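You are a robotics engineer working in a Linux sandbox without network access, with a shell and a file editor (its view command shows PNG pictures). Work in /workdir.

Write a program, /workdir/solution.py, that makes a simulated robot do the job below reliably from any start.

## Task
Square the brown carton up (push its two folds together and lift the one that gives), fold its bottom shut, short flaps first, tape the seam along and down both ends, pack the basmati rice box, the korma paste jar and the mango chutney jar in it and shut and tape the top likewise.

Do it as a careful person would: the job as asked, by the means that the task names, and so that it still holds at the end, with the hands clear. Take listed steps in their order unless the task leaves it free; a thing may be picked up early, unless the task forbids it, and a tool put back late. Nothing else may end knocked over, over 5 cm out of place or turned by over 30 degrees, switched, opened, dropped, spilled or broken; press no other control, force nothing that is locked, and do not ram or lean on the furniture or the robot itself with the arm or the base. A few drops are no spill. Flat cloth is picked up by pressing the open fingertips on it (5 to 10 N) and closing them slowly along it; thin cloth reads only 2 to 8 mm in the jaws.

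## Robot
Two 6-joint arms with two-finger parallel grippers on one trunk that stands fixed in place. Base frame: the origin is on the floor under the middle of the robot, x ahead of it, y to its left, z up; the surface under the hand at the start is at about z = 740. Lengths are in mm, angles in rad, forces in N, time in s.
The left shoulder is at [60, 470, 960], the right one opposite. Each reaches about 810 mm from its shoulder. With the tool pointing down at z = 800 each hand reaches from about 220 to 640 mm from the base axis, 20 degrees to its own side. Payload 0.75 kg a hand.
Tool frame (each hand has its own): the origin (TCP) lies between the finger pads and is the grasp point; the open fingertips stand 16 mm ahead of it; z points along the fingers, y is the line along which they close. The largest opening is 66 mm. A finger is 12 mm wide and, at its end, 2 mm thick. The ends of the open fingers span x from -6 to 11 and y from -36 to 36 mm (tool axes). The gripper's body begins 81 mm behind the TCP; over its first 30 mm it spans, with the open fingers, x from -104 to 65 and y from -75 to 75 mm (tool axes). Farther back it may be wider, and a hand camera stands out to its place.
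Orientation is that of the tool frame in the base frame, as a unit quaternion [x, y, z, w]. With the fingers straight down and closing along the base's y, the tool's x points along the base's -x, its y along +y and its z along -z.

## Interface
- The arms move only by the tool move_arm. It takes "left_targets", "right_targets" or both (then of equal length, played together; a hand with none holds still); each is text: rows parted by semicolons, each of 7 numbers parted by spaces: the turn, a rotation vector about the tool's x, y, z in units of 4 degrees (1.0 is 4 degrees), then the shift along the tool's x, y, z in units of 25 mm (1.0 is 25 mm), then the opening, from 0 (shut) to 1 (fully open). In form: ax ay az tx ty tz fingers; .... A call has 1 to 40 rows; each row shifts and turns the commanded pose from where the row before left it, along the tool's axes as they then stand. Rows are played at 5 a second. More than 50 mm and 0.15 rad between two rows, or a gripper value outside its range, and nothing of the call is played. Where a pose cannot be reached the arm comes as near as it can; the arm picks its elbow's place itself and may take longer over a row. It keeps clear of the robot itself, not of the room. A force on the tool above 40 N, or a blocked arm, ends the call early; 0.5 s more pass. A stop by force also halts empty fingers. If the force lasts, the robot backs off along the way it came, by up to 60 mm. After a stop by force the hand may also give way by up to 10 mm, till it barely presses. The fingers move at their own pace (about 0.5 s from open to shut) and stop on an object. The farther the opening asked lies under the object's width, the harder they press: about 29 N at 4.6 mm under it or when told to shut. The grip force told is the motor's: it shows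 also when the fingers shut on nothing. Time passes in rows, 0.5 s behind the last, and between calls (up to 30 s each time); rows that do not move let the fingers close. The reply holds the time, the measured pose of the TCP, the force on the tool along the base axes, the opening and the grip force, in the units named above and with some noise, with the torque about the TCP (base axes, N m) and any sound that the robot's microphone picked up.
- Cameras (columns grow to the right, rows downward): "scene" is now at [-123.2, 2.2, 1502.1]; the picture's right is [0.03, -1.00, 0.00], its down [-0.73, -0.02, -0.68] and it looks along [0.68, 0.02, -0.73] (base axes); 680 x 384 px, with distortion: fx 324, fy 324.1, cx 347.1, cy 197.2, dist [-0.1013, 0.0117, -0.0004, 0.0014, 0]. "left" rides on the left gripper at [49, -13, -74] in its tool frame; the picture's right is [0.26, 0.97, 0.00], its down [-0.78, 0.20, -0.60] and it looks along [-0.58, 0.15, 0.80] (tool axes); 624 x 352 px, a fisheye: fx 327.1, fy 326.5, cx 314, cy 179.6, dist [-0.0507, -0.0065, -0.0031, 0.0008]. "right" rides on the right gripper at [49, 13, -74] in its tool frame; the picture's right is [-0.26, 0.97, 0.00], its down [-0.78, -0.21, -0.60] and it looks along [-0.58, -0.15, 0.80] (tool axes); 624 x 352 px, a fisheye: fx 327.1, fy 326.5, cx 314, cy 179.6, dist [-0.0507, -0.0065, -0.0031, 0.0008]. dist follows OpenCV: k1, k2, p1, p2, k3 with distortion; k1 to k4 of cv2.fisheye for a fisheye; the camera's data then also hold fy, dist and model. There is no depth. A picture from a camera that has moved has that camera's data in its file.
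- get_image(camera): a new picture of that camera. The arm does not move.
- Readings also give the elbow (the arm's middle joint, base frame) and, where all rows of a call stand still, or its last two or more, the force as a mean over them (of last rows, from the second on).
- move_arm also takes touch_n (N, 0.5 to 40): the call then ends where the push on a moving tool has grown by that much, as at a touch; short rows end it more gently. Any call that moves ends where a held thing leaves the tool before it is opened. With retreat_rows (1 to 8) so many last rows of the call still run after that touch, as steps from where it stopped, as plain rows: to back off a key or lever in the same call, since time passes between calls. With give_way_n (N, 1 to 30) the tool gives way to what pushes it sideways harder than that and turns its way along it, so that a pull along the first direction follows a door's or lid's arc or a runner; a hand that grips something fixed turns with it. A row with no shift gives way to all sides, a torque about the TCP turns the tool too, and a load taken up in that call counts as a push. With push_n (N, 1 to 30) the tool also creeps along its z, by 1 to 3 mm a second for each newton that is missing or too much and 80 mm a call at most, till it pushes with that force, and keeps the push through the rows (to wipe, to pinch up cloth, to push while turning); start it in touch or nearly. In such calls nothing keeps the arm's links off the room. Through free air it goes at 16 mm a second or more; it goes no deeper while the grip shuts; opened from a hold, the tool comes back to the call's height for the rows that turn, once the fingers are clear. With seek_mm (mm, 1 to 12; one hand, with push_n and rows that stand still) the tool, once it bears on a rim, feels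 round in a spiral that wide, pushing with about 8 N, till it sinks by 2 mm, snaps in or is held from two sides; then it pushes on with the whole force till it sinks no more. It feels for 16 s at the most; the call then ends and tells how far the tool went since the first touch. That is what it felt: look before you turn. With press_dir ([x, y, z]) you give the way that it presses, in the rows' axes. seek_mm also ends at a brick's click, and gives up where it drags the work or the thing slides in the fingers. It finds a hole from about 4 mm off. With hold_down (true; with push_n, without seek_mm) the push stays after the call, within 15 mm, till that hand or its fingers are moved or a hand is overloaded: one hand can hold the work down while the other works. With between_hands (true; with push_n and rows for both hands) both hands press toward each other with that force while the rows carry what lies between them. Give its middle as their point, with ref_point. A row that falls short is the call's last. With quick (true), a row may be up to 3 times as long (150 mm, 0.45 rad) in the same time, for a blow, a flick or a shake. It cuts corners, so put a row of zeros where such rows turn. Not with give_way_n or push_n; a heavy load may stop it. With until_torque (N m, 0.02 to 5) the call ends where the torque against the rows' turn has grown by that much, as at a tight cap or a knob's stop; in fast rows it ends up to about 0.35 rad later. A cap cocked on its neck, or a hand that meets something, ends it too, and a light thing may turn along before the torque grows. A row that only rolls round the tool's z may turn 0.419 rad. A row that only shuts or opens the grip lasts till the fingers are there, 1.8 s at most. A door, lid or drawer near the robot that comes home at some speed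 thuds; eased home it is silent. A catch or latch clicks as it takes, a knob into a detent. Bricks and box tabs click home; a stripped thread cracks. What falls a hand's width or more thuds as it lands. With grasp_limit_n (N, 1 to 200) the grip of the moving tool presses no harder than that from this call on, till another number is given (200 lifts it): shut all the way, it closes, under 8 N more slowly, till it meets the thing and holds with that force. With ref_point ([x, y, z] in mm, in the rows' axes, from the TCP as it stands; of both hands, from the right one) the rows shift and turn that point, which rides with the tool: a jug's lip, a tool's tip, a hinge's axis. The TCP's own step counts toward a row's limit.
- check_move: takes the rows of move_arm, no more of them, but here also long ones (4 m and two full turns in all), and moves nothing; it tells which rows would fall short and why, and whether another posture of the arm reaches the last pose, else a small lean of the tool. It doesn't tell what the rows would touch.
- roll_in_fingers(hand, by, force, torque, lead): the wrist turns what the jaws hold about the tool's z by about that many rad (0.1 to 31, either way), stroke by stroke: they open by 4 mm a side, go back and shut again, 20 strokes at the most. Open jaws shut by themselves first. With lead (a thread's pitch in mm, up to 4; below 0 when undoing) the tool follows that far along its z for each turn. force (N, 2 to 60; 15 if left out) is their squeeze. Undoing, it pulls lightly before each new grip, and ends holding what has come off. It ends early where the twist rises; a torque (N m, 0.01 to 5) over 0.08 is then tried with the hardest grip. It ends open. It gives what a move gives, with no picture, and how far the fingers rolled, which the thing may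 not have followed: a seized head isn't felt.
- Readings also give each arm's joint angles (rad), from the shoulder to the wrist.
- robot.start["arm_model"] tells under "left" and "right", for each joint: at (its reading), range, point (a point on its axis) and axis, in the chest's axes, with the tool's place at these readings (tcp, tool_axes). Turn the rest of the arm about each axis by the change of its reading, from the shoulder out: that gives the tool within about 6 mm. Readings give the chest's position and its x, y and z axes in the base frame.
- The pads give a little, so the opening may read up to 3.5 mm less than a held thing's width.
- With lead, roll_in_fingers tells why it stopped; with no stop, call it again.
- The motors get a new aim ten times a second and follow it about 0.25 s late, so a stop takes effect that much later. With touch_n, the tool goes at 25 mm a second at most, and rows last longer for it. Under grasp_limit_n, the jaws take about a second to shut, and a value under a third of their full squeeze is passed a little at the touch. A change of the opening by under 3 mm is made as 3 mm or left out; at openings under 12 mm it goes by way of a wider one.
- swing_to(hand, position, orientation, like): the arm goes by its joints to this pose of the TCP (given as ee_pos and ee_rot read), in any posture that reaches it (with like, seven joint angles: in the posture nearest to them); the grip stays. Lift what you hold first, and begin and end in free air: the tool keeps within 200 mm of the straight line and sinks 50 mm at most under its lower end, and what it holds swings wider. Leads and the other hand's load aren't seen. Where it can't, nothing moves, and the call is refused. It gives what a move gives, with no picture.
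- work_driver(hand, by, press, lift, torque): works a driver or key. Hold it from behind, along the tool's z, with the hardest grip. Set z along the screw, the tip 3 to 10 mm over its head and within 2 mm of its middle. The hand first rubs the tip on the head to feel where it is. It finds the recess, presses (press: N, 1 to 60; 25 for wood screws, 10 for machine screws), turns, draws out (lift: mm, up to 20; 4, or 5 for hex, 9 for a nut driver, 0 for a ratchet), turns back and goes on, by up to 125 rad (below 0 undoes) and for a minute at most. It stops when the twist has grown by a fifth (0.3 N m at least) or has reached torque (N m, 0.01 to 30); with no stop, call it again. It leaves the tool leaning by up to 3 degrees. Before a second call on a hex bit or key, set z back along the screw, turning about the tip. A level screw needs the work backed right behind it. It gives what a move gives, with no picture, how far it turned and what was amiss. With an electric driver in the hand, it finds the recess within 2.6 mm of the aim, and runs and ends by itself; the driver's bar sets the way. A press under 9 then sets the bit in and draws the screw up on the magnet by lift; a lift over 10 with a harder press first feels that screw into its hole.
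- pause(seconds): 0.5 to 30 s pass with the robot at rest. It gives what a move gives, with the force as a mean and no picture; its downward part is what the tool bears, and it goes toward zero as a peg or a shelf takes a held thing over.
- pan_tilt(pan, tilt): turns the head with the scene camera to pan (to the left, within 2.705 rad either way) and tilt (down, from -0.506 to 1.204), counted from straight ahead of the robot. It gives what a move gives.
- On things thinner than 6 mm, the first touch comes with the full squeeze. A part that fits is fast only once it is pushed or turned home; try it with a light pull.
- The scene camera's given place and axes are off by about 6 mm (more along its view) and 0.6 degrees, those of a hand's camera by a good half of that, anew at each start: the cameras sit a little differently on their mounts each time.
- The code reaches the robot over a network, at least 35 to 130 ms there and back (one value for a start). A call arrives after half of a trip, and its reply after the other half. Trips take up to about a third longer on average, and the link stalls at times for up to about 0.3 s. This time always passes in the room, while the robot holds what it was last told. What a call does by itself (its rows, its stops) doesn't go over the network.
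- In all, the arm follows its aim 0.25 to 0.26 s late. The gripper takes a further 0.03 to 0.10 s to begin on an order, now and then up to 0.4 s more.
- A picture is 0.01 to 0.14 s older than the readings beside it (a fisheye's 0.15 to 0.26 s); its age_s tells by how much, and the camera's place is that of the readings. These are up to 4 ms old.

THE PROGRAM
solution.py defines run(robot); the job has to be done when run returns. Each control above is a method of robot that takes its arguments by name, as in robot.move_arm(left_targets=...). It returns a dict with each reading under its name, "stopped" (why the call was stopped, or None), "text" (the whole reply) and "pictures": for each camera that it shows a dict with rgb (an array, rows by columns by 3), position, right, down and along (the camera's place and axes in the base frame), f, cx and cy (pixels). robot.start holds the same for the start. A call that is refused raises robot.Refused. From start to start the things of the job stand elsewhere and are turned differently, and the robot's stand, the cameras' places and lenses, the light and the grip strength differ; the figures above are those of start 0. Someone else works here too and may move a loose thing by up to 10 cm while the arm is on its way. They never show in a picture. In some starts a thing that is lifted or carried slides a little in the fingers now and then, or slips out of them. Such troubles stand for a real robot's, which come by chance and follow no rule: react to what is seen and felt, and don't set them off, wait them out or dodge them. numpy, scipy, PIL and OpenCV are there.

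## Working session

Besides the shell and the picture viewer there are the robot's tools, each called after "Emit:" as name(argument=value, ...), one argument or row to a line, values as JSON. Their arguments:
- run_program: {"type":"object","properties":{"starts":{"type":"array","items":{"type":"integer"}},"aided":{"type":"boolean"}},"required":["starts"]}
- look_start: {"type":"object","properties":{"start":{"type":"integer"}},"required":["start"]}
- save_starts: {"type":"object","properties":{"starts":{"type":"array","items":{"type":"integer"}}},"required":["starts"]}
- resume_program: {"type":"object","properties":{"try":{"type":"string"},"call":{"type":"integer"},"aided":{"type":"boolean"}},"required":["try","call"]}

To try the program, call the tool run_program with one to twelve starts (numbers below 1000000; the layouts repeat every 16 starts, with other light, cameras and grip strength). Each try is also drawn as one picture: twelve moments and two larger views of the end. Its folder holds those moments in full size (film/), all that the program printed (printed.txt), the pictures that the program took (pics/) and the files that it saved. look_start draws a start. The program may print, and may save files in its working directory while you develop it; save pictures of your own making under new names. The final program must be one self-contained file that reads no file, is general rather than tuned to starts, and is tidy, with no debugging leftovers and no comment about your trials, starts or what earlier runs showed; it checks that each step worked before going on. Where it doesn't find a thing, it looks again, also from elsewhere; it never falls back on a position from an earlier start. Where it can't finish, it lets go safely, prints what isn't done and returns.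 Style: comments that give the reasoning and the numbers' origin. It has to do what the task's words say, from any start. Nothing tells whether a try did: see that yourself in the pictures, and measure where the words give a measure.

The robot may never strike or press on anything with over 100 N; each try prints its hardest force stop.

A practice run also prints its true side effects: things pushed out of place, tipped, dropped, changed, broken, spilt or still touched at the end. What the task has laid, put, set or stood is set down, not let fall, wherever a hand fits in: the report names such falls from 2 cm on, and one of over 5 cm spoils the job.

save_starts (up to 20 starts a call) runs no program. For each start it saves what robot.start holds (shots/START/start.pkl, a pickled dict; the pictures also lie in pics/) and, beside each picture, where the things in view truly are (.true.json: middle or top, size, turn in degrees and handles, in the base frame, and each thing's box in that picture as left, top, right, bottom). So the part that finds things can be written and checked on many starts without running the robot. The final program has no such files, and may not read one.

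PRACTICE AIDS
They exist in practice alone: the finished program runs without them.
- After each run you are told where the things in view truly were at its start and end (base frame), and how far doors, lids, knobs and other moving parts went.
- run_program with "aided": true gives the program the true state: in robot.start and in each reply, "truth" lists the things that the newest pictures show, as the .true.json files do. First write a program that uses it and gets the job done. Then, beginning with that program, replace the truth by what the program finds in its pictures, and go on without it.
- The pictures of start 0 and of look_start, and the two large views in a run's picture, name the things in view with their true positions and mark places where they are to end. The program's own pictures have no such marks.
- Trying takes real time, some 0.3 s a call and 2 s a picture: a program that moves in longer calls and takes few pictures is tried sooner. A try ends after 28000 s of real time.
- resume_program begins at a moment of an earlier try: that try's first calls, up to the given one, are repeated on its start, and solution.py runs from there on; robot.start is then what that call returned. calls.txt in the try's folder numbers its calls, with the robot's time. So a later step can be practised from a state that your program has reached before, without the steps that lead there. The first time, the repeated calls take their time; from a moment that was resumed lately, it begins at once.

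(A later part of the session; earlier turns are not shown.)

```bash
cd /workdir && sed -n 1,400p src/e_job.py
```

```text
# ------------------------------------------------------------------------------------------------
# The job
# ------------------------------------------------------------------------------------------------

# Where the carton is worked on. Only near this place and turn do both hands reach all its flaps
# and the tape gun both its end walls.
WORK = Frame((342, -52), 58)
LYING_AT = Frame((415, -85), 0)
STANDING_AT = Frame((352, -50), 0)
# What the carton and the left fingers sweep: while it lies, and while it is turned over.
SWEPT = ([LYING_AT.at(u, w, 0) for u in (-300, 135) for w in (-127, 127)] + [LYING_AT.at(240, 0, 0)]
         + [WORK.at(u, w, 0) for u in (-120, 120) for w in (-90, 170)])

MOST_TRIES = 8


def both(make):
    return {hand: make(hand, SIDE[hand]) for hand in HANDS}


def on_flap(hand, frame, outward, half, hinge, angle, radius, lean, camera, gap=6, aside=0):
    """Fingertips gap mm outside a flap that stands at an angle, radius mm from its hinge."""
    tip = (frame.c + outward * (half - radius * sin(angle) + gap * cos(angle))
           + Z * (hinge + radius * cos(angle) + gap * sin(angle)) + aside)
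    return fingers_at(hand, tip, outward, lean, camera)


def on_short_flap(hand, frame, stance, angle, radius, lean, push=0, camera=-135, **more):
    """Only turned by 45 degrees does the gripper fit between the long flaps."""
    outward = SIDE[hand] * frame.u
    pose = on_flap(hand, frame, outward, HALF_LONG, HINGE[stance] - SHORT_DROP, angle, radius, lean, camera, **more)
    return pose.shifted(overreach(hand, pose.p, -push * outward))


def on_long_flap(hand, frame, stance, angle, radius=60, gap=6, up=0):
    s = SIDE[hand]
    tip = frame.at(s * 18, s * (HALF_SHORT - radius * sin(angle) + gap * cos(angle)),
                   HINGE[stance] + radius * cos(angle) + gap * sin(angle) + up)
    return fingers_at(hand, tip, s * unit(WORK.u + 0.8 * WORK.w), 30, 180)


def pinching(frame, point, pitch, swung=0):
    """Jaws that close on a flap whose hinge runs along u, the fingers pitched down from w."""
    fingers = frame.w * cos(pitch) - Z * sin(pitch)
    return Pose(point, tool_axes(fingers, np.cross(frame.u, fingers)) @ turn(Y, swung))


class Job:
    """Chooses each step from what the eyes see, so a step that has failed comes up again by itself."""

    def __init__(self, robot):
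        self.arms = Arms(robot)
        self.eyes = Eyes(self.arms)
        self.carton = self.expected = Carton(LYING, Frame((420, -150), 0), 2, (0,) * 8)
        self.goods, self.packed, self.taped = {}, [], []
        self.lying_at = LYING_AT
        self.good_rest = self.gun_rest = None      # where the thing in a hand was taken from
        self.roller = ROLLER
        self.tries = Counter()

    def expect(self, **changes):
        self.expected = self.expected._replace(**changes)

    def look(self, lost=False):
        self.carton = self.expected = self.eyes.carton(self.expected, self.carton, lost)
        return self.carton.frame

    def look_past_hands(self, **changes):
        self.carton = self.expected = self.eyes.carton_by_hands(self.carton._replace(**changes))
        return self.carton.frame

    def confirm(self):
        """Just before the hands touch: nobody has moved the carton since their ways were planned."""
        if not self.eyes.carton_by_hands(self.carton, 110).frame.near(self.carton.frame, 14, 6):
            raise Setback("the carton has been moved")

    def to_do(self):
        jobs = [("tape the bottom", BOTTOM_UP in self.taped), *((f"pack the {name}", name in self.packed) for name in GOODS),
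                ("tape the top", UPRIGHT in self.taped), ("put the tape gun back", self.gun_rest is None)]
        return [job for job, done in jobs if not done]

    def next_step(self):
        carton = self.carton
        bottom, top = carton.flaps[:4], carton.flaps[4:]
        if carton.stance == LYING:
            if carton.shear > 17:
                return self.stand_up
            self.goods = self.eyes.goods(GOODS)
            if any(map(self.in_the_way, GOODS)):
                return self.make_room
            # The right hand needs 395 mm between the front wall's middle and the tape gun.
            self.lying_at = Frame((LYING_AT.c[0], max(LYING_AT.c[1], self.eyes.gun().c[1] + 395)), 0)
            return self.open_up if carton.frame.near(self.lying_at, 22, 7) else self.fetch
        if BOTTOM_UP not in self.taped:
            if min(bottom[:2]) < 55:
                return self.fold_short_bottom
            return self.fold_long_bottom if min(bottom[2:]) < 25 else self.tape
        if carton.stance != UPRIGHT:
            return self.tip_over if carton.stance == BOTTOM_UP else self.set_upright
        if not self.packed and max(top) > -14 and self.tries["splay"] < 2:
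            return self.splay
        self.goods = self.eyes.goods([name for name in GOODS if name not in self.packed])
        if self.goods:
            return self.make_room if any(map(self.too_far, self.goods)) else self.pack
        return self.fold_top if min(top[2:]) < 22 else self.tape

    def work(self):
        for hand in HANDS:
            self.arms.put_at(hand, HOME[hand])
        self.eyes.calibrate()
        self.go_on(lost=True)

    def go_on(self, lost):
        while self.to_do():
            name = "look"
            try:
                self.look(lost)
                step = self.next_step()
                name, lost = step.__name__, False
                self.count(name)
                step()
            except Setback as setback:
                print(f"{name}: {setback}")
                self.count("setback")
                self.stand_back()
                lost = True

    def count(self, name):
        self.tries[name] += 1
        if self.tries[name] > MOST_TRIES * (2 if name == "setback" else 1):
            raise GiveUp(f"too many tries at {name.replace('_', ' ')}")

    def stand_back(self):
        """Puts back what the hands carry, lets go of the carton and takes the arms home."""
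        arms = self.arms
        with suppress(Setback):
            if self.gun_rest and arms.holds("right"):
                # Drawn straight up, the gun pulls any tape that it has laid across its blade.
                arms.glide({"right": arms.raised("right", TABLE + 400)}, step=12)
                self.put_gun_back()
        with suppress(Setback):
            if self.good_rest and arms.holds("left"):
                self.put(*self.good_rest, TABLE + 280)
        self.good_rest = None
        for hand in HANDS:
            with suppress(Setback):
                if arms.holds(hand):
                    arms.let_go({hand: min(1, (arms.width(hand) + 18) / OPENING)})
            with suppress(Setback):
                arms.glide({hand: arms.raised(hand, TABLE + 300)}, step=14)
        for hand in HANDS:
            with suppress(Setback):
                arms.put_at(hand, HOME[hand])

    # --- goods ---------------------------------------------------------------------------------

    @staticmethod
    def grip_on(name, good):
        p = vec(good.p[0], good.p[1], TABLE + 57)
        if name == RICE:
            pose = either_way("left", Pose(p, tool_axes(-Z, heading(good.yaw + 90))), 0)
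        else:
            pose = Pose(p, tool_axes(-Z, np.cross(Z, p - SHOULDER["left"])))
        return pose

    def pick(self, name):
        """Takes a good from above; gives how the hand leans on it and how high above its foot the hand holds it."""
        arms, good = self.arms, self.goods[name]
        grip = within_reach("left", self.grip_on(name, good))
        hover = grip.shifted(48 * Z)
        arms.swing({"left": within_reach("left", grip.shifted(190 * Z)).gripping(1)})
        arms.glide({"left": hover}, step=20, rest=1)
        arms.settle({"left": hover.p})
        # The hand's camera errs as the hand's readings do, so what it sees is right for the hand.
        seen = self.eyes.good_under_hand(name, good)
        spin = turn(Z, seen.yaw - good.yaw if name == RICE else 0)
        lean = self.grip_on(name, good).axes.T @ grip.axes
        grip = Pose(grip.p + level(seen.p - good.p) + np.clip(seen.p[2], -8, 8) * Z, spin @ grip.axes)
        miss = grip.p - arms.measured("left").p
        arms.glide({"left": [Pose(arms.aim["left"].p + step, grip.axes) for step in (level(miss), miss)]}, step=8, rest=1)
        arms.settle({"left": grip.p}, weights=(1, 1, 1))
        arms.grip({"left": 0})
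        if not 36 < arms.width("left") < 58:
            raise Setback(f"the {name} is not in the jaws")
        held = arms.measured("left").p
        self.good_rest = Pose(level(held) + TABLE * Z, grip.axes), held[2] - TABLE
        return lean, held[2] - TABLE

    def put(self, foot, height, over, aside=np.zeros(3)):
        """Carries the good at the height over, lowers it so far aside of its place, slides it there and sets it down."""
        arms = self.arms
        arms.glide({"left": arms.raised("left", over)}, step=15)
        arms.swing({"left": within_reach("left", foot.shifted(aside + Z * (over - foot.p[2])))}, step=25, spin=6)
        pose, hover = (within_reach("left", foot.shifted(step), limit=FULL_STRETCH - 8)
                       for step in (height * Z, aside + (height + 75) * Z))
        arms.glide({"left": hover}, step=12, rest=1)
        arms.settle({"left": hover.p})
        low = pose._replace(p=arms.aim["left"].p - 45 * Z)
        arms.glide({"left": [low, low.shifted(-aside)]}, step=8, rest=1)
        arms.set_down({"left": pose.p[2]})
        self.good_rest = None
        arms.let_go({"left": (arms.width("left") + 11) / OPENING})
        arms.glide({"left": arms.raised("left", over)}, step=12)

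    def off_the_work(self, points):
        """How far each point lies outside what the work sweeps, the flat carton's present place included."""
        corners = SWEPT + [self.carton.frame.at(u, w, 0) for u, w in ((135, -127), (235, 0), (135, 127))
                           if self.carton.stance == LYING]
        hull = cv2.convexHull(np.float32(corners)[:, :2].copy())
        return np.array([-cv2.pointPolygonTest(hull, (p[0], p[1]), True) for p in points])

    def too_far(self, name):
        """Only with the hand leaned can the arm reach it, and so it couldn't be put into the carton."""
        return stretch("left", self.grip_on(name, self.goods[name])) > STRETCH

    def in_the_way(self, name):
        good = self.goods[name]
        return self.too_far(name) or (self.carton.stance == LYING and
                                      self.off_the_work(discs(name, good.p, good.yaw)).min() < JAR_RADIUS + 22)

    def parking(self, name, room):
        """The roomiest spot near the work, and outside it, where the hand can take the thing from straight above."""
        x, y = np.mgrid[260:620:8, 100:520:8]
        spots = np.stack([x.ravel(), y.ravel(), 0 * x.ravel()], 1).astype(float)
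        reach = np.linalg.norm(spots - level(SHOULDER["left"]), axis=1)
        spots = spots[(reach > 235) & (reach < 550)]
        best = None
        for yaw in (90, 135, 0) if name == RICE else (0,):
            outside = np.min([self.off_the_work(disc) for disc in discs(name, spots, yaw)], 0) - JAR_RADIUS
            free = np.min([room(disc) for disc in discs(name, spots, yaw)], 0) - JAR_RADIUS
            cost = outside + 10 * np.maximum(0, 30 - free) + 1e4 * ((outside < 36) | (free < 10))
            if best is None or cost.min() < best[0]:
                best = cost.min(), Good(spots[cost.argmin()], yaw)
        if best[0] >= 1e4:
            raise Setback(f"there is no room to put the {name} aside")
        return best[1]

    def make_room(self):
        name = min(filter(self.in_the_way, self.goods), key=lambda n: norm(self.goods[n].p - SHOULDER["left"]))
        spot = self.parking(name, self.eyes.room(name, self.goods[name]))
        lean, height = self.pick(name)
        # A leaned grip must keep its lean; turn it so that the wrist stays bent, off its singular straight.
        plain = self.grip_on(name, spot)
        options = [Pose(plain.p, turn(Z, spin) @ plain.axes @ lean)
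                   for spin in ((0, 180) if name == RICE else (0, 60, -60, 120, -120))]

        def awkward(pose):
            q = joints_for("left", pose)
            if q is None or (pose.p - 104 * pose.axes[:, 0])[0] < 200:
                return 1e3
            return abs(q[5]) / 10 + max(0, abs(q[5]) - 160) * 10 + max(0, 25 - q[4]) * 2

        self.put(Pose(spot.p + TABLE * Z, min(options, key=awkward).axes), height, TABLE + 175)
        self.arms.put_at("left", HOME["left"])

    # Each good's place (u, w), and where it is lowered, well clear of the others. The third of the
    # carton at the right end stays empty, for the right flap is creased through it.
    PLACES = {RICE: ((66, 0), (56, 0)), KORMA: ((18, -35), (-18, -20)), MANGO: ((18, 35), (-40, 24))}

    def pack(self):
        name, frame = next(iter(self.goods)), self.carton.frame
        if (abs(frame.local(self.goods[name].p)[:2]) > (HALF_LONG, HALF_SHORT)).any():
            _, height = self.pick(name)
            (u, w), entry = self.PLACES[name]
            # The gripper's long side points to the carton's middle.
            grip = Pose(frame.at(u, w, TABLE + 2 * CARD + height), tool_axes(-Z, frame.u * np.sign(w or 1)))
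            foot = (either_way("left", grip, 0) if name == RICE else grip).shifted(-height * Z)
            self.put(foot, height, TABLE + 275, frame.at(*entry, 0) - level(foot.p))
            self.arms.put_at("left", HOME["left"])
        self.packed.append(name)

    # --- squaring up ---------------------------------------------------------------------------

    @staticmethod
    def at_folds(frame, shear=0, push=0, gap=0, up=0, jaws=13):
        """Fingertips at the lying carton's folds, pushing them together with so many N.

        Each hand stands on the table with one corner of its fingertips, and is leaned so that the
        opposite corner is as high as the crease: 3.5 mm at the left fold, 8.7 mm at the right one.
        The right jaws are turned by 45 degrees, for a tip's edge would wedge itself into the crease.
        The left hand leans farther as the left wall rises toward it.
        """
        corner = (jaws / 2 + 8) * cos(45) * (frame.u * cos(25) + Z * sin(25))
        fold = {"left": frame.at(112 + gap, 0, TABLE + 1 + up),
                "right": frame.at(-110 - 152 * cos(shear) - gap, 0, TABLE + 152 * sin(shear) + up)
                + 2 * corner[2] * Z - corner}
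        line = unit(fold["left"] - fold["right"])
        hold = {"left": (frame.u, np.interp(shear, (55, 85), (37, 47)), 90), "right": (-frame.u, 25, -45, jaws / OPENING)}
        share = {"left": -0.65, "right": 1}
        return lambda hand: fingers_at(
            hand, fold[hand] + overreach(hand, fold[hand], share[hand] * push * line), *hold[hand])

    def land_at_folds(self, frame, hands, **hold):
        """Feels for the table beside the folds; gives what to add to each hand's poses to be level with it."""
        arms = self.arms
        hover, beside = (self.at_folds(frame, gap=15, up=up, **hold) for up in (30, 0))
        arms.come({h: hover(h) for h in hands}, TABLE + 160)
        arms.settle({h: hover(h).p for h in hands})
        self.confirm()
        arms.set_down({h: beside(h).p[2] + 2 for h in hands})
        return {h: Z * (arms.measured(h).p[2] - beside(h).p[2]) for h in hands}

    def through(self, offsets, *ways, **options):
        self.arms.glide({h: [way(h).shifted(offset) for way in ways] for h, offset in offsets.items()}, **options)

    def drag(self, frame, place, spots):
        """Slides the flat carton by fingertips pressed on it, at so many mm along it for each hand."""
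        arms = self.arms

        def on_top(frame, up):
            tips = {h: frame.at(u, 0, TABLE + 11 + up) for h, u in spots.items()}
            return {h: fingers_at(h, tip, unit(level(SHOULDER[h] - tip)), 8, -90 * SIDE[h], grip=0.5)
                    for h, tip in tips.items()}

        hover = on_top(frame, 25)
        arms.come(hover, TABLE + 160)
        arms.settle({h: pose.p for h, pose in hover.items()})
        self.confirm()
        self.expect(frame=place)
        arms.set_down({h: pose.p[2] for h, pose in on_top(frame, 0).items()})
        sunk = {h: Z * (arms.aim[h].p[2] - pose.p[2]) for h, pose in on_top(frame, 0).items()}
        # The arms trail their aim by some 12 mm under this drag.
        beyond = Frame(place.c + (place.c - frame.c) * 12 / max(12, norm(place.c - frame.c)), place.psi)
        stages = [Frame(frame.c + (beyond.c - frame.c) * t, frame.psi + (beyond.psi - frame.psi) * t)
                  for t in np.linspace(0, 1, 5)] + [place]
        arms.glide({h: [on_top(stage, 0)[h].shifted(sunk[h]) for stage in stages] for h in spots},
                   step=5, spin=2, rest=1, push_n=3)
        arms.leave(list(spots), TABLE + 160)

    def fetch(self):
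        """Brings the flat carton to where both hands work well; with one hand while the left cannot reach it."""
        frame = self.carton.frame
        if norm(level(frame.at(70, 0, 0) - SHOULDER["left"])) < 640:
            self.drag(frame, self.lying_at, {"left": 75, "right": -135})
        else:
            self.drag(frame, Frame(self.lying_at.c, frame.psi), {"right": -75})

    def span(self):
        left, right = (pose.p + TIP * pose.axes[:, 2] for pose in map(self.arms.measured, HANDS))
        return norm(left - right)

    def close_in(self, frame, hold):
        """The left tip stays on the table, and the right one slides the carton up to it.

        A fingertip pushed along the table can dig in, so its aim never leads by more than 10 N, and rises if it sticks.
        """
        arms = self.arms
        offsets = self.land_at_folds(frame, HANDS, **hold)
        offsets["right"] += 4 * Z
        for _ in range(8):
            before = self.span()
            aim = arms.aim["right"]
            ahead = 22 + frame.u @ (arms.measured("right").p - aim.p)
            height = self.at_folds(frame, **hold)("right").p[2] + offsets["right"][2]
            arms.shift({"right": ahead * frame.u + (height - aim.p[2]) * Z}, step=7, rest=1)
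            if before - self.span() < 4:
                if self.span() < 380 + hold["jaws"] / 2:
                    break
                offsets["right"] += 2 * Z
        for hand in HANDS:
            offsets[hand] += frame.u * (frame.u @ (arms.measured(hand).p - self.at_folds(frame, **hold)(hand).p))
        return offsets

    def open_up(self):
        """Flat, the walls are a toggle only 3 mm off its dead point, which gives only to a push right at the creases.

        Each further try opens the right jaws differently, which moves their corner up or down the crease.
        """
        jaws, push = ((13, 19), (17.5, 23), (8.5, 23), (13, 26))[(self.tries["open_up"] - 1) % 4]
        frame, hold = self.carton.frame, dict(jaws=jaws)
        offsets = self.close_in(frame, hold)

        def stage(shear, push=0, **more):
            return self.at_folds(frame, shear, push, **hold, **more)

        self.through(offsets, stage(0, 14), step=7, rest=1)
        flat = self.span()
        self.through(offsets, stage(8, push), stage(12, push), step=6, rest=3)
        self.through(offsets, stage(20, 0.85 * push), stage(36, 14), step=6, rest=2)
        self.look_past_hands(frame=Frame(frame.at(offsets["left"] @ frame.u, 0, 0), frame.psi), shear=22)
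        # Opened by 30 degrees, the folds are 12 mm nearer to each other.
        if self.carton.shear > 14 and 8 < flat - self.span() < 45:
            self.through(offsets, stage(48, 9), stage(62, 7), stage(76, 6), stage(90, 5), step=8, spin=3, rest=2)
            self.through(offsets, stage(75, 3), stage(58, 1), stage(42), step=12, spin=4)
            self.through(offsets, stage(40, gap=45, up=15), step=12, rest=1)
        else:
            self.through(offsets, stage(15, 8), stage(0, 5), stage(0, gap=10, up=15), step=7)
        self.carton = self.carton._replace(shear=2)
        self.expect(shear=28)
        self.arms.leave(HANDS, TABLE + 200)

    def stand_up(self):
        """Takes the carton by the raised bottom flap and stands it on its top flaps.

        Jaws that shut at a slant would press it flat again, so they tilt it about its far edge as they shut.
        """
        arms, frame, shear = self.arms, self.carton.frame, self.carton.shear
        length, height = 2 * HALF_WALL + FLAP + 50, 6 + 150 * sin(shear)
```

```bash
cd /workdir && sed -n 400,800p src/e_job.py
```

```text
        def flap(tilt, up=0):
            return frame.at(-150 * cos(shear), HALF_WALL + FLAP - length * cos(tilt) + 0.5 * height * sin(tilt),
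                            TABLE + length * sin(tilt) + height * cos(tilt) + up)

        before = pinching(frame, flap(0, 32) - 32 * frame.w, 50).gripping(1)
        arms.swing({"right": before.shifted(110 * Z)})
        arms.glide({"right": before}, step=20)
        self.confirm()
        self.expect(stance=BOTTOM_UP, frame=STANDING_AT, shear=shear + 6)
        arms.glide({"right": pinching(frame, flap(0, 7), 44)}, step=10, spin=3, rest=1)
        for tilt, pitch, opening in ((3, 42, 0.5), (10, 35, 0.3), (17, 28, 0.15), (22, 24, 0)):
            for _ in range(4):
                # The robot takes a flap that lies across the jaws for held, and for lost when it turns with them.
                with suppress(Slip):
                    arms.glide({"right": pinching(frame, flap(tilt, 14), pitch).gripping(opening)},
                               step=8, spin=3, rest=0 if opening else 3)
                    break
        if arms.width("right") < 1.5:
            raise Setback("the bottom flap is not in the jaws")
        stand = STANDING_AT.at(-75 * cos(shear), 75 * sin(shear), HINGE[BOTTOM_UP] + 62)
        arms.glide({"right": [pinching(frame, flap(22, 75), 45), pinching(frame, flap(22, 105) + 15 * frame.w, 65),
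                              pinching(STANDING_AT, stand + 50 * Z, 90)]}, step=15, spin=4, rest=1)
        arms.set_down({"right": stand[2] + 12})
        arms.let_go({"right": 0.45})
        arms.leave(["right"], TABLE + 300)

    def pinch_short_flaps(self, twist):
        """Takes both upper short flaps; gives the hands' poses for any place and shear of the carton."""
        arms, carton = self.arms, self.carton
        height = HINGE[carton.stance] - SHORT_DROP + 68
        # The inner fingers go down the middle of the wedge between a short flap and its long neighbour.
        slope = np.tan(np.radians(min(carton.shear, 45)))
        aside = np.clip(46 / slope - HALF_SHORT, 0, 38)
        opening = np.clip((HALF_SHORT + aside) * slope, 32, 52) / OPENING

        def plain(frame, shear, s):
            jaws = heading(frame.psi + shear)
            return Pose(frame.at(s * HALF_LONG, 0, height) + aside * s * np.cross(jaws, Z), tool_axes(-Z, jaws))

        spin = both(lambda h, s: plain(carton.frame, carton.shear, s).axes.T
                    @ either_way(h, plain(carton.frame, carton.shear, s), twist).axes)

        def poses(frame, shear, up=0):
            def pose(h, s):
                p, axes, _ = plain(frame, shear, s)
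                return within_reach(h, Pose(p + up * Z, axes @ spin[h]), axes[:, 1])
            return both(pose)

        hover = poses(carton.frame, carton.shear, 45)
        arms.come({h: pose.gripping(opening) for h, pose in hover.items()}, height + 45)
        self.confirm()
        arms.glide(poses(carton.frame, carton.shear), step=10, rest=1)
        arms.grip({h: 0 for h in HANDS})
        if min(map(arms.width, HANDS)) < 1.5:
            raise Setback("a short flap is not in the jaws")
        return poses

    def steer(self, poses):
        """Brings the pinched carton square to its place. The pads give in twist, so the eyes have the last word."""
        aim, across = WORK, WORK.psi + 90
        for _ in range(4):
            self.arms.glide(poses(aim, across - aim.psi), step=8, spin=3, rest=1)
            frame = self.look_past_hands(frame=WORK, shear=90)
            if frame.near(WORK, 7, 2) and abs(self.carton.shear - 90.5) < 2.5:
                break
            aim = Frame(aim.c + WORK.c - frame.c, aim.psi + WORK.psi - frame.psi)
            across += WORK.psi + 90.5 - frame.psi - self.carton.shear

    def square(self):
        """Card springs back, so the corners are bent as far past square as they go."""
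        poses = self.pinch_short_flaps(60)
        self.expect(frame=WORK, shear=85)
        halfway = Frame((STANDING_AT.c + WORK.c) / 2, WORK.psi / 2)
        ways = [poses(STANDING_AT, 90), poses(STANDING_AT, 146), poses(halfway, 146 - halfway.psi)]
        self.arms.glide({h: [way[h] for way in ways[:2]] for h in HANDS}, step=12, spin=4, rest=2)
        self.arms.glide(ways[2], step=12, spin=4)
        self.steer(poses)

    # --- flaps ---------------------------------------------------------------------------------

    # A fingertip's way round a short flap: the flap's angle, the radius, the hand's lean, the push in N.
    FOLD_IN = ((20, 64, 20, 2), (40, 62, 20, 3), (55, 60, 20, 3))
    FOLD_DOWN = ((75, 59, 20, 1), (95, 58, 20))
    CREASE = ((120, 55, 14), (145, 50, 6), (165, 46, 0, -1), (190, 46, 0, -2))
    BACK_OUT = ((150, 46, 4), (115, 50, 12), (65, 52, 15))

    def fold_short_bottom(self):
        """Let go, the squared carton springs back by some 10 degrees, and then its short flaps jam on the long ones.

        So the left hand presses it on the table, while the outer one of the right fingers pushes
        the right flap far enough in to keep it square.
        """
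        begun = max(self.carton.flaps[:2]) > 20
        if not begun:
            self.square()
        arms, frame, high = self.arms, self.carton.frame, HINGE[BOTTOM_UP] + 120
        self.expect(shear=90, flaps=(86, 86, 0, 0, 0, 0, 0, 0))
        aside = frame.local(arms.aim["right"].p)[1]

        def way(hand, *stages, **more):
            return [on_short_flap(hand, frame, BOTTOM_UP, *stage, **more) for stage in stages]

        def by_outer_finger(*stages):
            poses = []
            for jaws, *stage in stages:
                pose, = way("right", stage, gap=3, aside=np.interp(stage[0], (40, 95), (aside, 0)) * frame.w)
                inward = pose.axes[:, 1] * np.sign(pose.axes[:, 1] @ frame.u)
                poses.append(pose.shifted(jaws / 2 * inward).gripping(jaws / OPENING))
            return poses

        if begun:
            arms.come({h: way(h, (0, 64, 20), gap=48)[0] for h in HANDS}, high)
            arms.glide({h: way(h, *self.FOLD_IN, *self.FOLD_DOWN) for h in HANDS}, step=7, spin=4)
        else:
            arms.shift({"left": Z * (arms.measured("left").p[2] - 6 - arms.aim["left"].p[2])
                        + overreach("left", arms.aim["left"].p, -3 * frame.u),
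                        "right": overreach("right", arms.aim["right"].p, 3 * frame.u)}, step=6, rest=1)
            arms.glide({"right": by_outer_finger((14, 8, 54, 2, 3, -90), (30, 20, 56, 8, 3, -100),
                                                 (45, 40, 57, 15, 3, -115), (45, 53, 56, 20, 3))}, step=7, spin=4, rest=1)
            arms.let_go({"left": 0.6})
            arms.glide({"left": arms.raised("left", high)}, step=14)
            # Once it is let go, the right flap's spring pushes the light carton some 25 mm toward the left hand.
            arms.come({"left": way("left", (0, 64, 20), gap=48)[0]}, high)
            arms.glide({"left": way("left", *self.FOLD_IN)}, step=7, rest=1)
            arms.glide({"left": way("left", *self.FOLD_DOWN, (100, 57, 20)),
                        "right": by_outer_finger((45, 77, 57, 20, 1), (30, 95, 57, 20), (0, 100, 57, 20))},
                       step=7, spin=4, rest=2)
        arms.glide({h: way(h, *self.CREASE) for h in HANDS}, step=7, spin=4, rest=3)
        arms.glide({h: way(h, *self.BACK_OUT) for h in HANDS}, step=8, spin=4)
        arms.leave(HANDS, high)

    def fold_long_bottom(self):
        arms, frame = self.arms, self.carton.frame
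        arms.come(both(lambda h, s: on_long_flap(h, frame, BOTTOM_UP, 0, gap=30)), HINGE[BOTTOM_UP] + 115)
        self.confirm()
        self.expect(flaps=(90, 90, 48, 48, 0, 0, 0, 0))
        arms.glide(both(lambda h, s: [on_long_flap(h, frame, BOTTOM_UP, a) for a in (0, 20, 40, 60, 75, 90, 100)]),
                   step=7, rest=5)
        arms.glide(both(lambda h, s: on_long_flap(h, frame, BOTTOM_UP, 50, up=30)), step=10)
        arms.leave(HANDS, HINGE[BOTTOM_UP] + 105)

    def splay(self):
        """Bends the top flaps outward, short ones first, so that the gripper can reach down between them."""
        self.slide_home()
        arms = self.arms
        for pair, half, drop, most, lean, camera, flaps in (
                ("u", HALF_LONG, SHORT_DROP, 78, 14, -135, (-35, -35, *self.carton.flaps[6:])),
                ("w", HALF_SHORT, 0, 90, 18, 135, (-35, -35, -40, -40))):
            frame = self.look() if pair == "w" else self.carton.frame

            def way(*stages):
                return both(lambda h, s: [on_flap(h, frame, s * getattr(frame, pair), half, HINGE[UPRIGHT] - drop,
                                                  -angle, 54, lean, camera, gap=-gap) for angle, gap in stages])

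            arms.come({h: poses[0] for h, poses in way((0, 16)).items()}, HINGE[UPRIGHT] + 120)
            self.expect(flaps=(90, 90, 90, 90, *flaps))
            arms.glide(way(*[(angle, 5) for angle in np.linspace(15, most, 5)]), step=7, rest=3)
            arms.glide(way((most - 25, 12), (40, 12), (15, 12)), step=10)
            arms.leave(HANDS, HINGE[UPRIGHT] + 120)

    def fold_top(self):
        arms, frame = self.arms, self.carton.frame
        high = HINGE[UPRIGHT] + 120

        def short(hand, *stages, **more):
            aside = 22 * frame.w if hand == "left" else 0
            return [on_short_flap(hand, frame, UPRIGHT, *stage, aside=aside, **more) for stage in stages]

        arms.come({h: short(h, (-60, 83, 20), gap=0)[0] for h in HANDS}, high)
        self.confirm()
        self.expect(flaps=(90, 90, 90, 90, 90, 90, 50, 50))
        arms.glide({h: short(h, (-25, 64, 20), (-5, 64, 20), *self.FOLD_IN, *self.FOLD_DOWN) for h in HANDS}, step=7, spin=4)
        arms.glide({"left": short("left", *[(112, 52, 12)] * 4), "right": short("right", *self.CREASE)},
                   step=7, spin=4, rest=3)
        arms.glide({"right": short("right", *self.BACK_OUT)}, step=8, spin=4)
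        for hand in ("right", "left"):
            arms.leave([hand], high)
            arms.come({hand: on_long_flap(hand, frame, UPRIGHT, -62, 86, gap=0)}, high)
            arms.glide({hand: [on_long_flap(hand, frame, UPRIGHT, a) for a in (-22, -5, 20, 45, 70, 90, 102)]},
                       step=7, rest=3)
        arms.glide(both(lambda h, s: on_long_flap(h, frame, UPRIGHT, 50, up=30)), step=10)
        arms.leave(HANDS, high)

    # --- tape ----------------------------------------------------------------------------------

    def take_gun(self, gun):
        arms = self.arms

        def grip_on(gun):
            return Pose(gun.at(HANDLE_U, -47, TABLE + 28), turn(Z, gun.psi + 180) @ DOWN @ turn(Y, GUN_LEAN), 0.9)

        arms.swing({"right": grip_on(gun).shifted(200 * Z)})
        arms.glide({"right": grip_on(gun).shifted(60 * Z)}, step=20, rest=1)
        grip = grip_on(self.eyes.gun_under_hand(gun))
        arms.glide({"right": grip.shifted(45 * Z)}, step=8, rest=1)
        arms.settle({"right": grip.p})
        arms.shift({"right": -45 * Z}, step=10, rest=1)
        arms.grip({"right": 0})
        if not 17 < arms.width("right") < 27:
            raise Setback("the tape gun's handle is not in the jaws")
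        self.gun_rest = self.gun_rest or arms.measured("right")._replace(axes=grip.axes)
        self.roller = ROLLER
        arms.shift({"right": 200 * Z}, step=12)

    def put_gun_back(self):
        arms, rest = self.arms, self.gun_rest
        arms.swing({"right": rest.shifted(200 * Z)}, step=25, spin=6)
        arms.glide({"right": rest.shifted(30 * Z)}, step=12, rest=1)
        arms.settle({"right": rest.p})
        arms.set_down({"right": rest.p[2]})
        arms.grip({"right": 0.8})
        self.gun_rest = None
        arms.shift({"right": 150 * Z}, step=15)
        arms.put_at("right", HOME["right"])

    def gun_pose(self, frame, u, w, z, tilt):
        nose = -Z * cos(tilt) + frame.u * sin(tilt)
        axes = tool_axes(frame.w, np.cross(frame.w, nose)) @ turn(Y, GUN_LEAN)
        return Pose(frame.at(u, w, z) - axes @ self.roller, axes)

    def roller_at(self, frame):
        pose = self.arms.measured("right")
        return frame.local(pose.p + pose.axes @ self.roller)

    def roll(self, frame, u=0, w=0, z=0, tilt=0, push=None, step=5, rest=0):
        """Shifts the roller and tilts the gun about it; with push (a force), pressing all the way."""
        aim = self.arms.aim["right"]
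        axes = turn(frame.w, tilt) @ aim.axes
        goal = Pose(aim.p + (aim.axes - axes) @ self.roller + u * frame.u + w * frame.w + z * Z, axes)
        options = {} if push is None else dict(push_n=norm(push), press_dir=(aim.axes.T @ unit(push)).tolist())
        self.arms.glide({"right": goal}, step=step, spin=3, rest=rest, **options)
        if push is not None:
            self.arms.aim["right"] = self.arms.aim["right"]._replace(p=self.arms.measured("right").p + 8 * unit(push))

    def place_roller(self, frame, u, z, doubt):
        for _ in range(2):
            self.roller = self.eyes.roller(self.roller, doubt)
            miss, doubt = vec(u, 0, z) - self.roller_at(frame), 5
            if norm(miss) < 5:
                break
            self.roll(frame, *miss, step=8, rest=1)

    def press_on(self, tip, outward, lean):
        arms = self.arms
        hover = fingers_at("left", tip, outward, lean, 0, grip=1)
        arms.glide({"left": hover}, step=12, spin=5, rest=1)
        arms.settle({"left": hover.p})

    def tape(self):
        self.slide_home()
        arms, frame, gun, loose = self.arms, self.carton.frame, self.eyes.gun(), self.carton.flaps
        top = HINGE[self.carton.stance] + 2
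        shut = (90,) * 8 if self.carton.stance == UPRIGHT else (90, 90, 90, 90, 0, 0, 0, 0)

        seam = fingers_at("left", frame.at(72, 0, top + 75), frame.u, 30, 0, grip=1)
        arms.come({"left": seam}, top + 100)
        arms.settle({"left": seam.p})
        self.confirm()
        arms.shift({"left": -82 * Z}, step=8, rest=1)
        arms.grip({"left": 0.66})
        frame = self.look_past_hands(flaps=shut)
        self.carton = self.carton._replace(flaps=loose)

        self.take_gun(gun)
        arms.swing({"right": self.gun_pose(frame, -175, -40, top + 20, 22)}, step=25, spin=6)
        arms.glide({"right": self.gun_pose(frame, -170, 0, top - 10, 25)}, step=12, rest=1)
        self.place_roller(frame, -165, top - 10, 12)
        self.place_roller(frame, -150, top - 52, 5)
        self.roll(frame, u=-88 - self.roller_at(frame)[0], rest=1)
        for _ in range(6):
            u, w, z = self.roller_at(frame)
            if z > top + 8:
                break
            self.roll(frame, w=-0.5 * w, z=min(30, top + 14 - z), step=4)
        self.roll(frame, tilt=-15)
        self.roll(frame, z=-10, push=-4 * Z, step=3)

        def along(*stops):
            for stop in stops:
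                u, w, _ = self.roller_at(frame)
                self.roll(frame, u=stop - u, w=-0.7 * w, push=-3.5 * Z, step=6)

        along(-104, -45, 15)
        arms.shift({"left": 45 * Z}, step=12)
        self.press_on(frame.at(45, 52, top + 35), frame.w, 45)
        arms.shift({"left": -42 * Z}, step=8, rest=1)
        frame = self.eyes.carton_by_hands(self.expected).frame
        self.roller = self.eyes.roller(self.roller, 6, top + 15)
        along(65, 112)

        self.roll(frame, z=25, rest=1)
        self.roll(frame, u=15, tilt=-35)
        self.roll(frame, tilt=-32, rest=1)
        self.roller = self.roller + turn(Y, -GUN_LEAN) @ vec(13, 2, -10)
        self.place_roller(frame, 142, top - 10, 5)
        self.roll(frame, u=-12, push=-6 * frame.u, step=3, rest=3)
        for _ in range(4):
            self.roll(frame, z=-15, push=-6 * frame.u, step=3)
        self.roll(frame, u=30, rest=1)
        arms.heard = ""
        for _ in range(4):
            aim = arms.aim["right"]
            arms.glide({"right": Pose(aim.p + 25 * Z, turn(frame.w, 10) @ aim.axes)}, spin=3, rest=1)
        arms.put_at("right", arms.measured("right"))
        arms.glide({"right": [self.gun_pose(frame, 170, 0, top + 70, -10), self.gun_pose(frame, 60, -150, top + 80, 0)]},
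                   step=18)
        arms.leave(["left"], top + 100)
        self.put_gun_back()
        self.look()
        seam, *ends = self.eyes.tape_on(self.carton)
        if seam < 0.95 or min(ends) < 30:
            raise Setback(f"the tape covers {seam:.0%} of the seam and {ends} mm of the ends")
        self.carton = self.expected = self.carton._replace(flaps=shut)
        self.taped.append(self.carton.stance)

    # --- turning over --------------------------------------------------------------------------

    def take_by_the_ends(self, w, z):
        """Squeezes the end walls between two fingertips, 17 mm of overreach giving about 10 N.

        Gives a function that moves the fingertips through stages of frame, w, z and gap from the walls.
        """
        arms, frame = self.arms, self.carton.frame

        def poses(frame, w, z, gap=-17):
            return both(lambda h, s: fingers_at(h, frame.at(s * (HALF_LONG + CARD + gap), w, z),
                                                frame.u if s > 0 else -unit(frame.u + 0.5 * frame.w),
                                                35, -90 if s > 0 else 180))

        hover = poses(frame, w, z, 22)
        arms.come(hover, HINGE[self.carton.stance] + 100)
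        arms.settle({h: pose.p for h, pose in hover.items()}, weights=(1, 1, 1), within=7)
        self.confirm()
        offset = {h: arms.aim[h].p - hover[h].p for h in HANDS}

        def through(*stages, **options):
            ways = [poses(*stage) for stage in stages]
            arms.glide({h: [way[h].shifted(offset[h]) for way in ways] for h in HANDS}, **options)

        through((frame, w, z), step=5, rest=2)
        return through

    def slide_home(self):
        """Slides the carton back to its place when the work has pushed it off."""
        for _ in range(3):
            frame = self.carton.frame
            if frame.near(WORK, 14, 4):
                return
            z = HINGE[self.carton.stance] - 22
            through = self.take_by_the_ends(0, z)
            self.expect(frame=WORK)
            through((WORK, 4, z), step=6, spin=2, rest=1)
            through((WORK, 4, z, 25), step=7)
            self.arms.leave(HANDS, HINGE[self.carton.stance] + 100)
            self.look()

    def tip_over(self):
        frame, w, z = self.carton.frame, -60, TABLE + 113
        through = self.take_by_the_ends(w, z)
        self.expect(stance=ON_SIDE, frame=Frame(WORK.at(0, 35, 0), WORK.psi))
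        through(*[(frame, w + dw, z + dz) for dw, dz in ((2, 15), (7, 30), (20, 50), (45, 72), (75, 85))], step=5, rest=2)
        through((WORK, 10, TABLE + 105 - w), (WORK, 10, TABLE + 78 - w), step=7, spin=2, rest=1)
        through((WORK, 10, TABLE + 80 - w, 25), step=8)
        self.arms.leave(HANDS, TABLE + 230)

    def set_upright(self):
        arms, frame = self.arms, self.carton.frame

        def pose(frame, w, z, pitch):
            p, axes, _ = pinching(frame, frame.at(0, w, z), pitch, -22)
            return within_reach("right", Pose(p, axes @ turn(Z, 180)), axes[:, 1])

        before = pose(frame, -HALF_WALL - 105, 912, 40).gripping(1)
        arms.swing({"right": pose(frame, -HALF_WALL - 110, 1000, 45).gripping(1)})
        arms.glide({"right": before}, step=20, rest=1)
        arms.settle({"right": before.p}, weights=(1, 1, 1))
        self.confirm()
        self.expect(stance=UPRIGHT, frame=WORK)
        arms.shift({"right": 48 * frame.w - 12 * Z}, step=10, rest=1)
        arms.grip({"right": 0})
        if arms.width("right") < 1.5:
            raise Setback("the top flap is not in the jaws")
        arms.glide({"right": [pose(frame, -HALF_WALL - 50, 950, 58), pose(frame, -HALF_WALL - 15, 1005, 80),
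                              pose(WORK, -45, 1015, 88)]}, step=10, spin=4, rest=2)
        arms.glide({"right": [pose(WORK, w, z, pitch) for w, z, pitch in
                              ((-35, 980, 88), (16, 960, 88), (55, 930, 85), (77, 903, 82))]}, step=8, rest=1)
        arms.let_go({"right": 0.6})
        arms.leave(["right"], TABLE + 220)


def run(robot):
    job = Job(robot)
    try:
        job.work()
    except (GiveUp, Setback) as reason:
        job.stand_back()
        print(f"Stopped: {reason}. Not done: {', '.join(job.to_do())}.")
```

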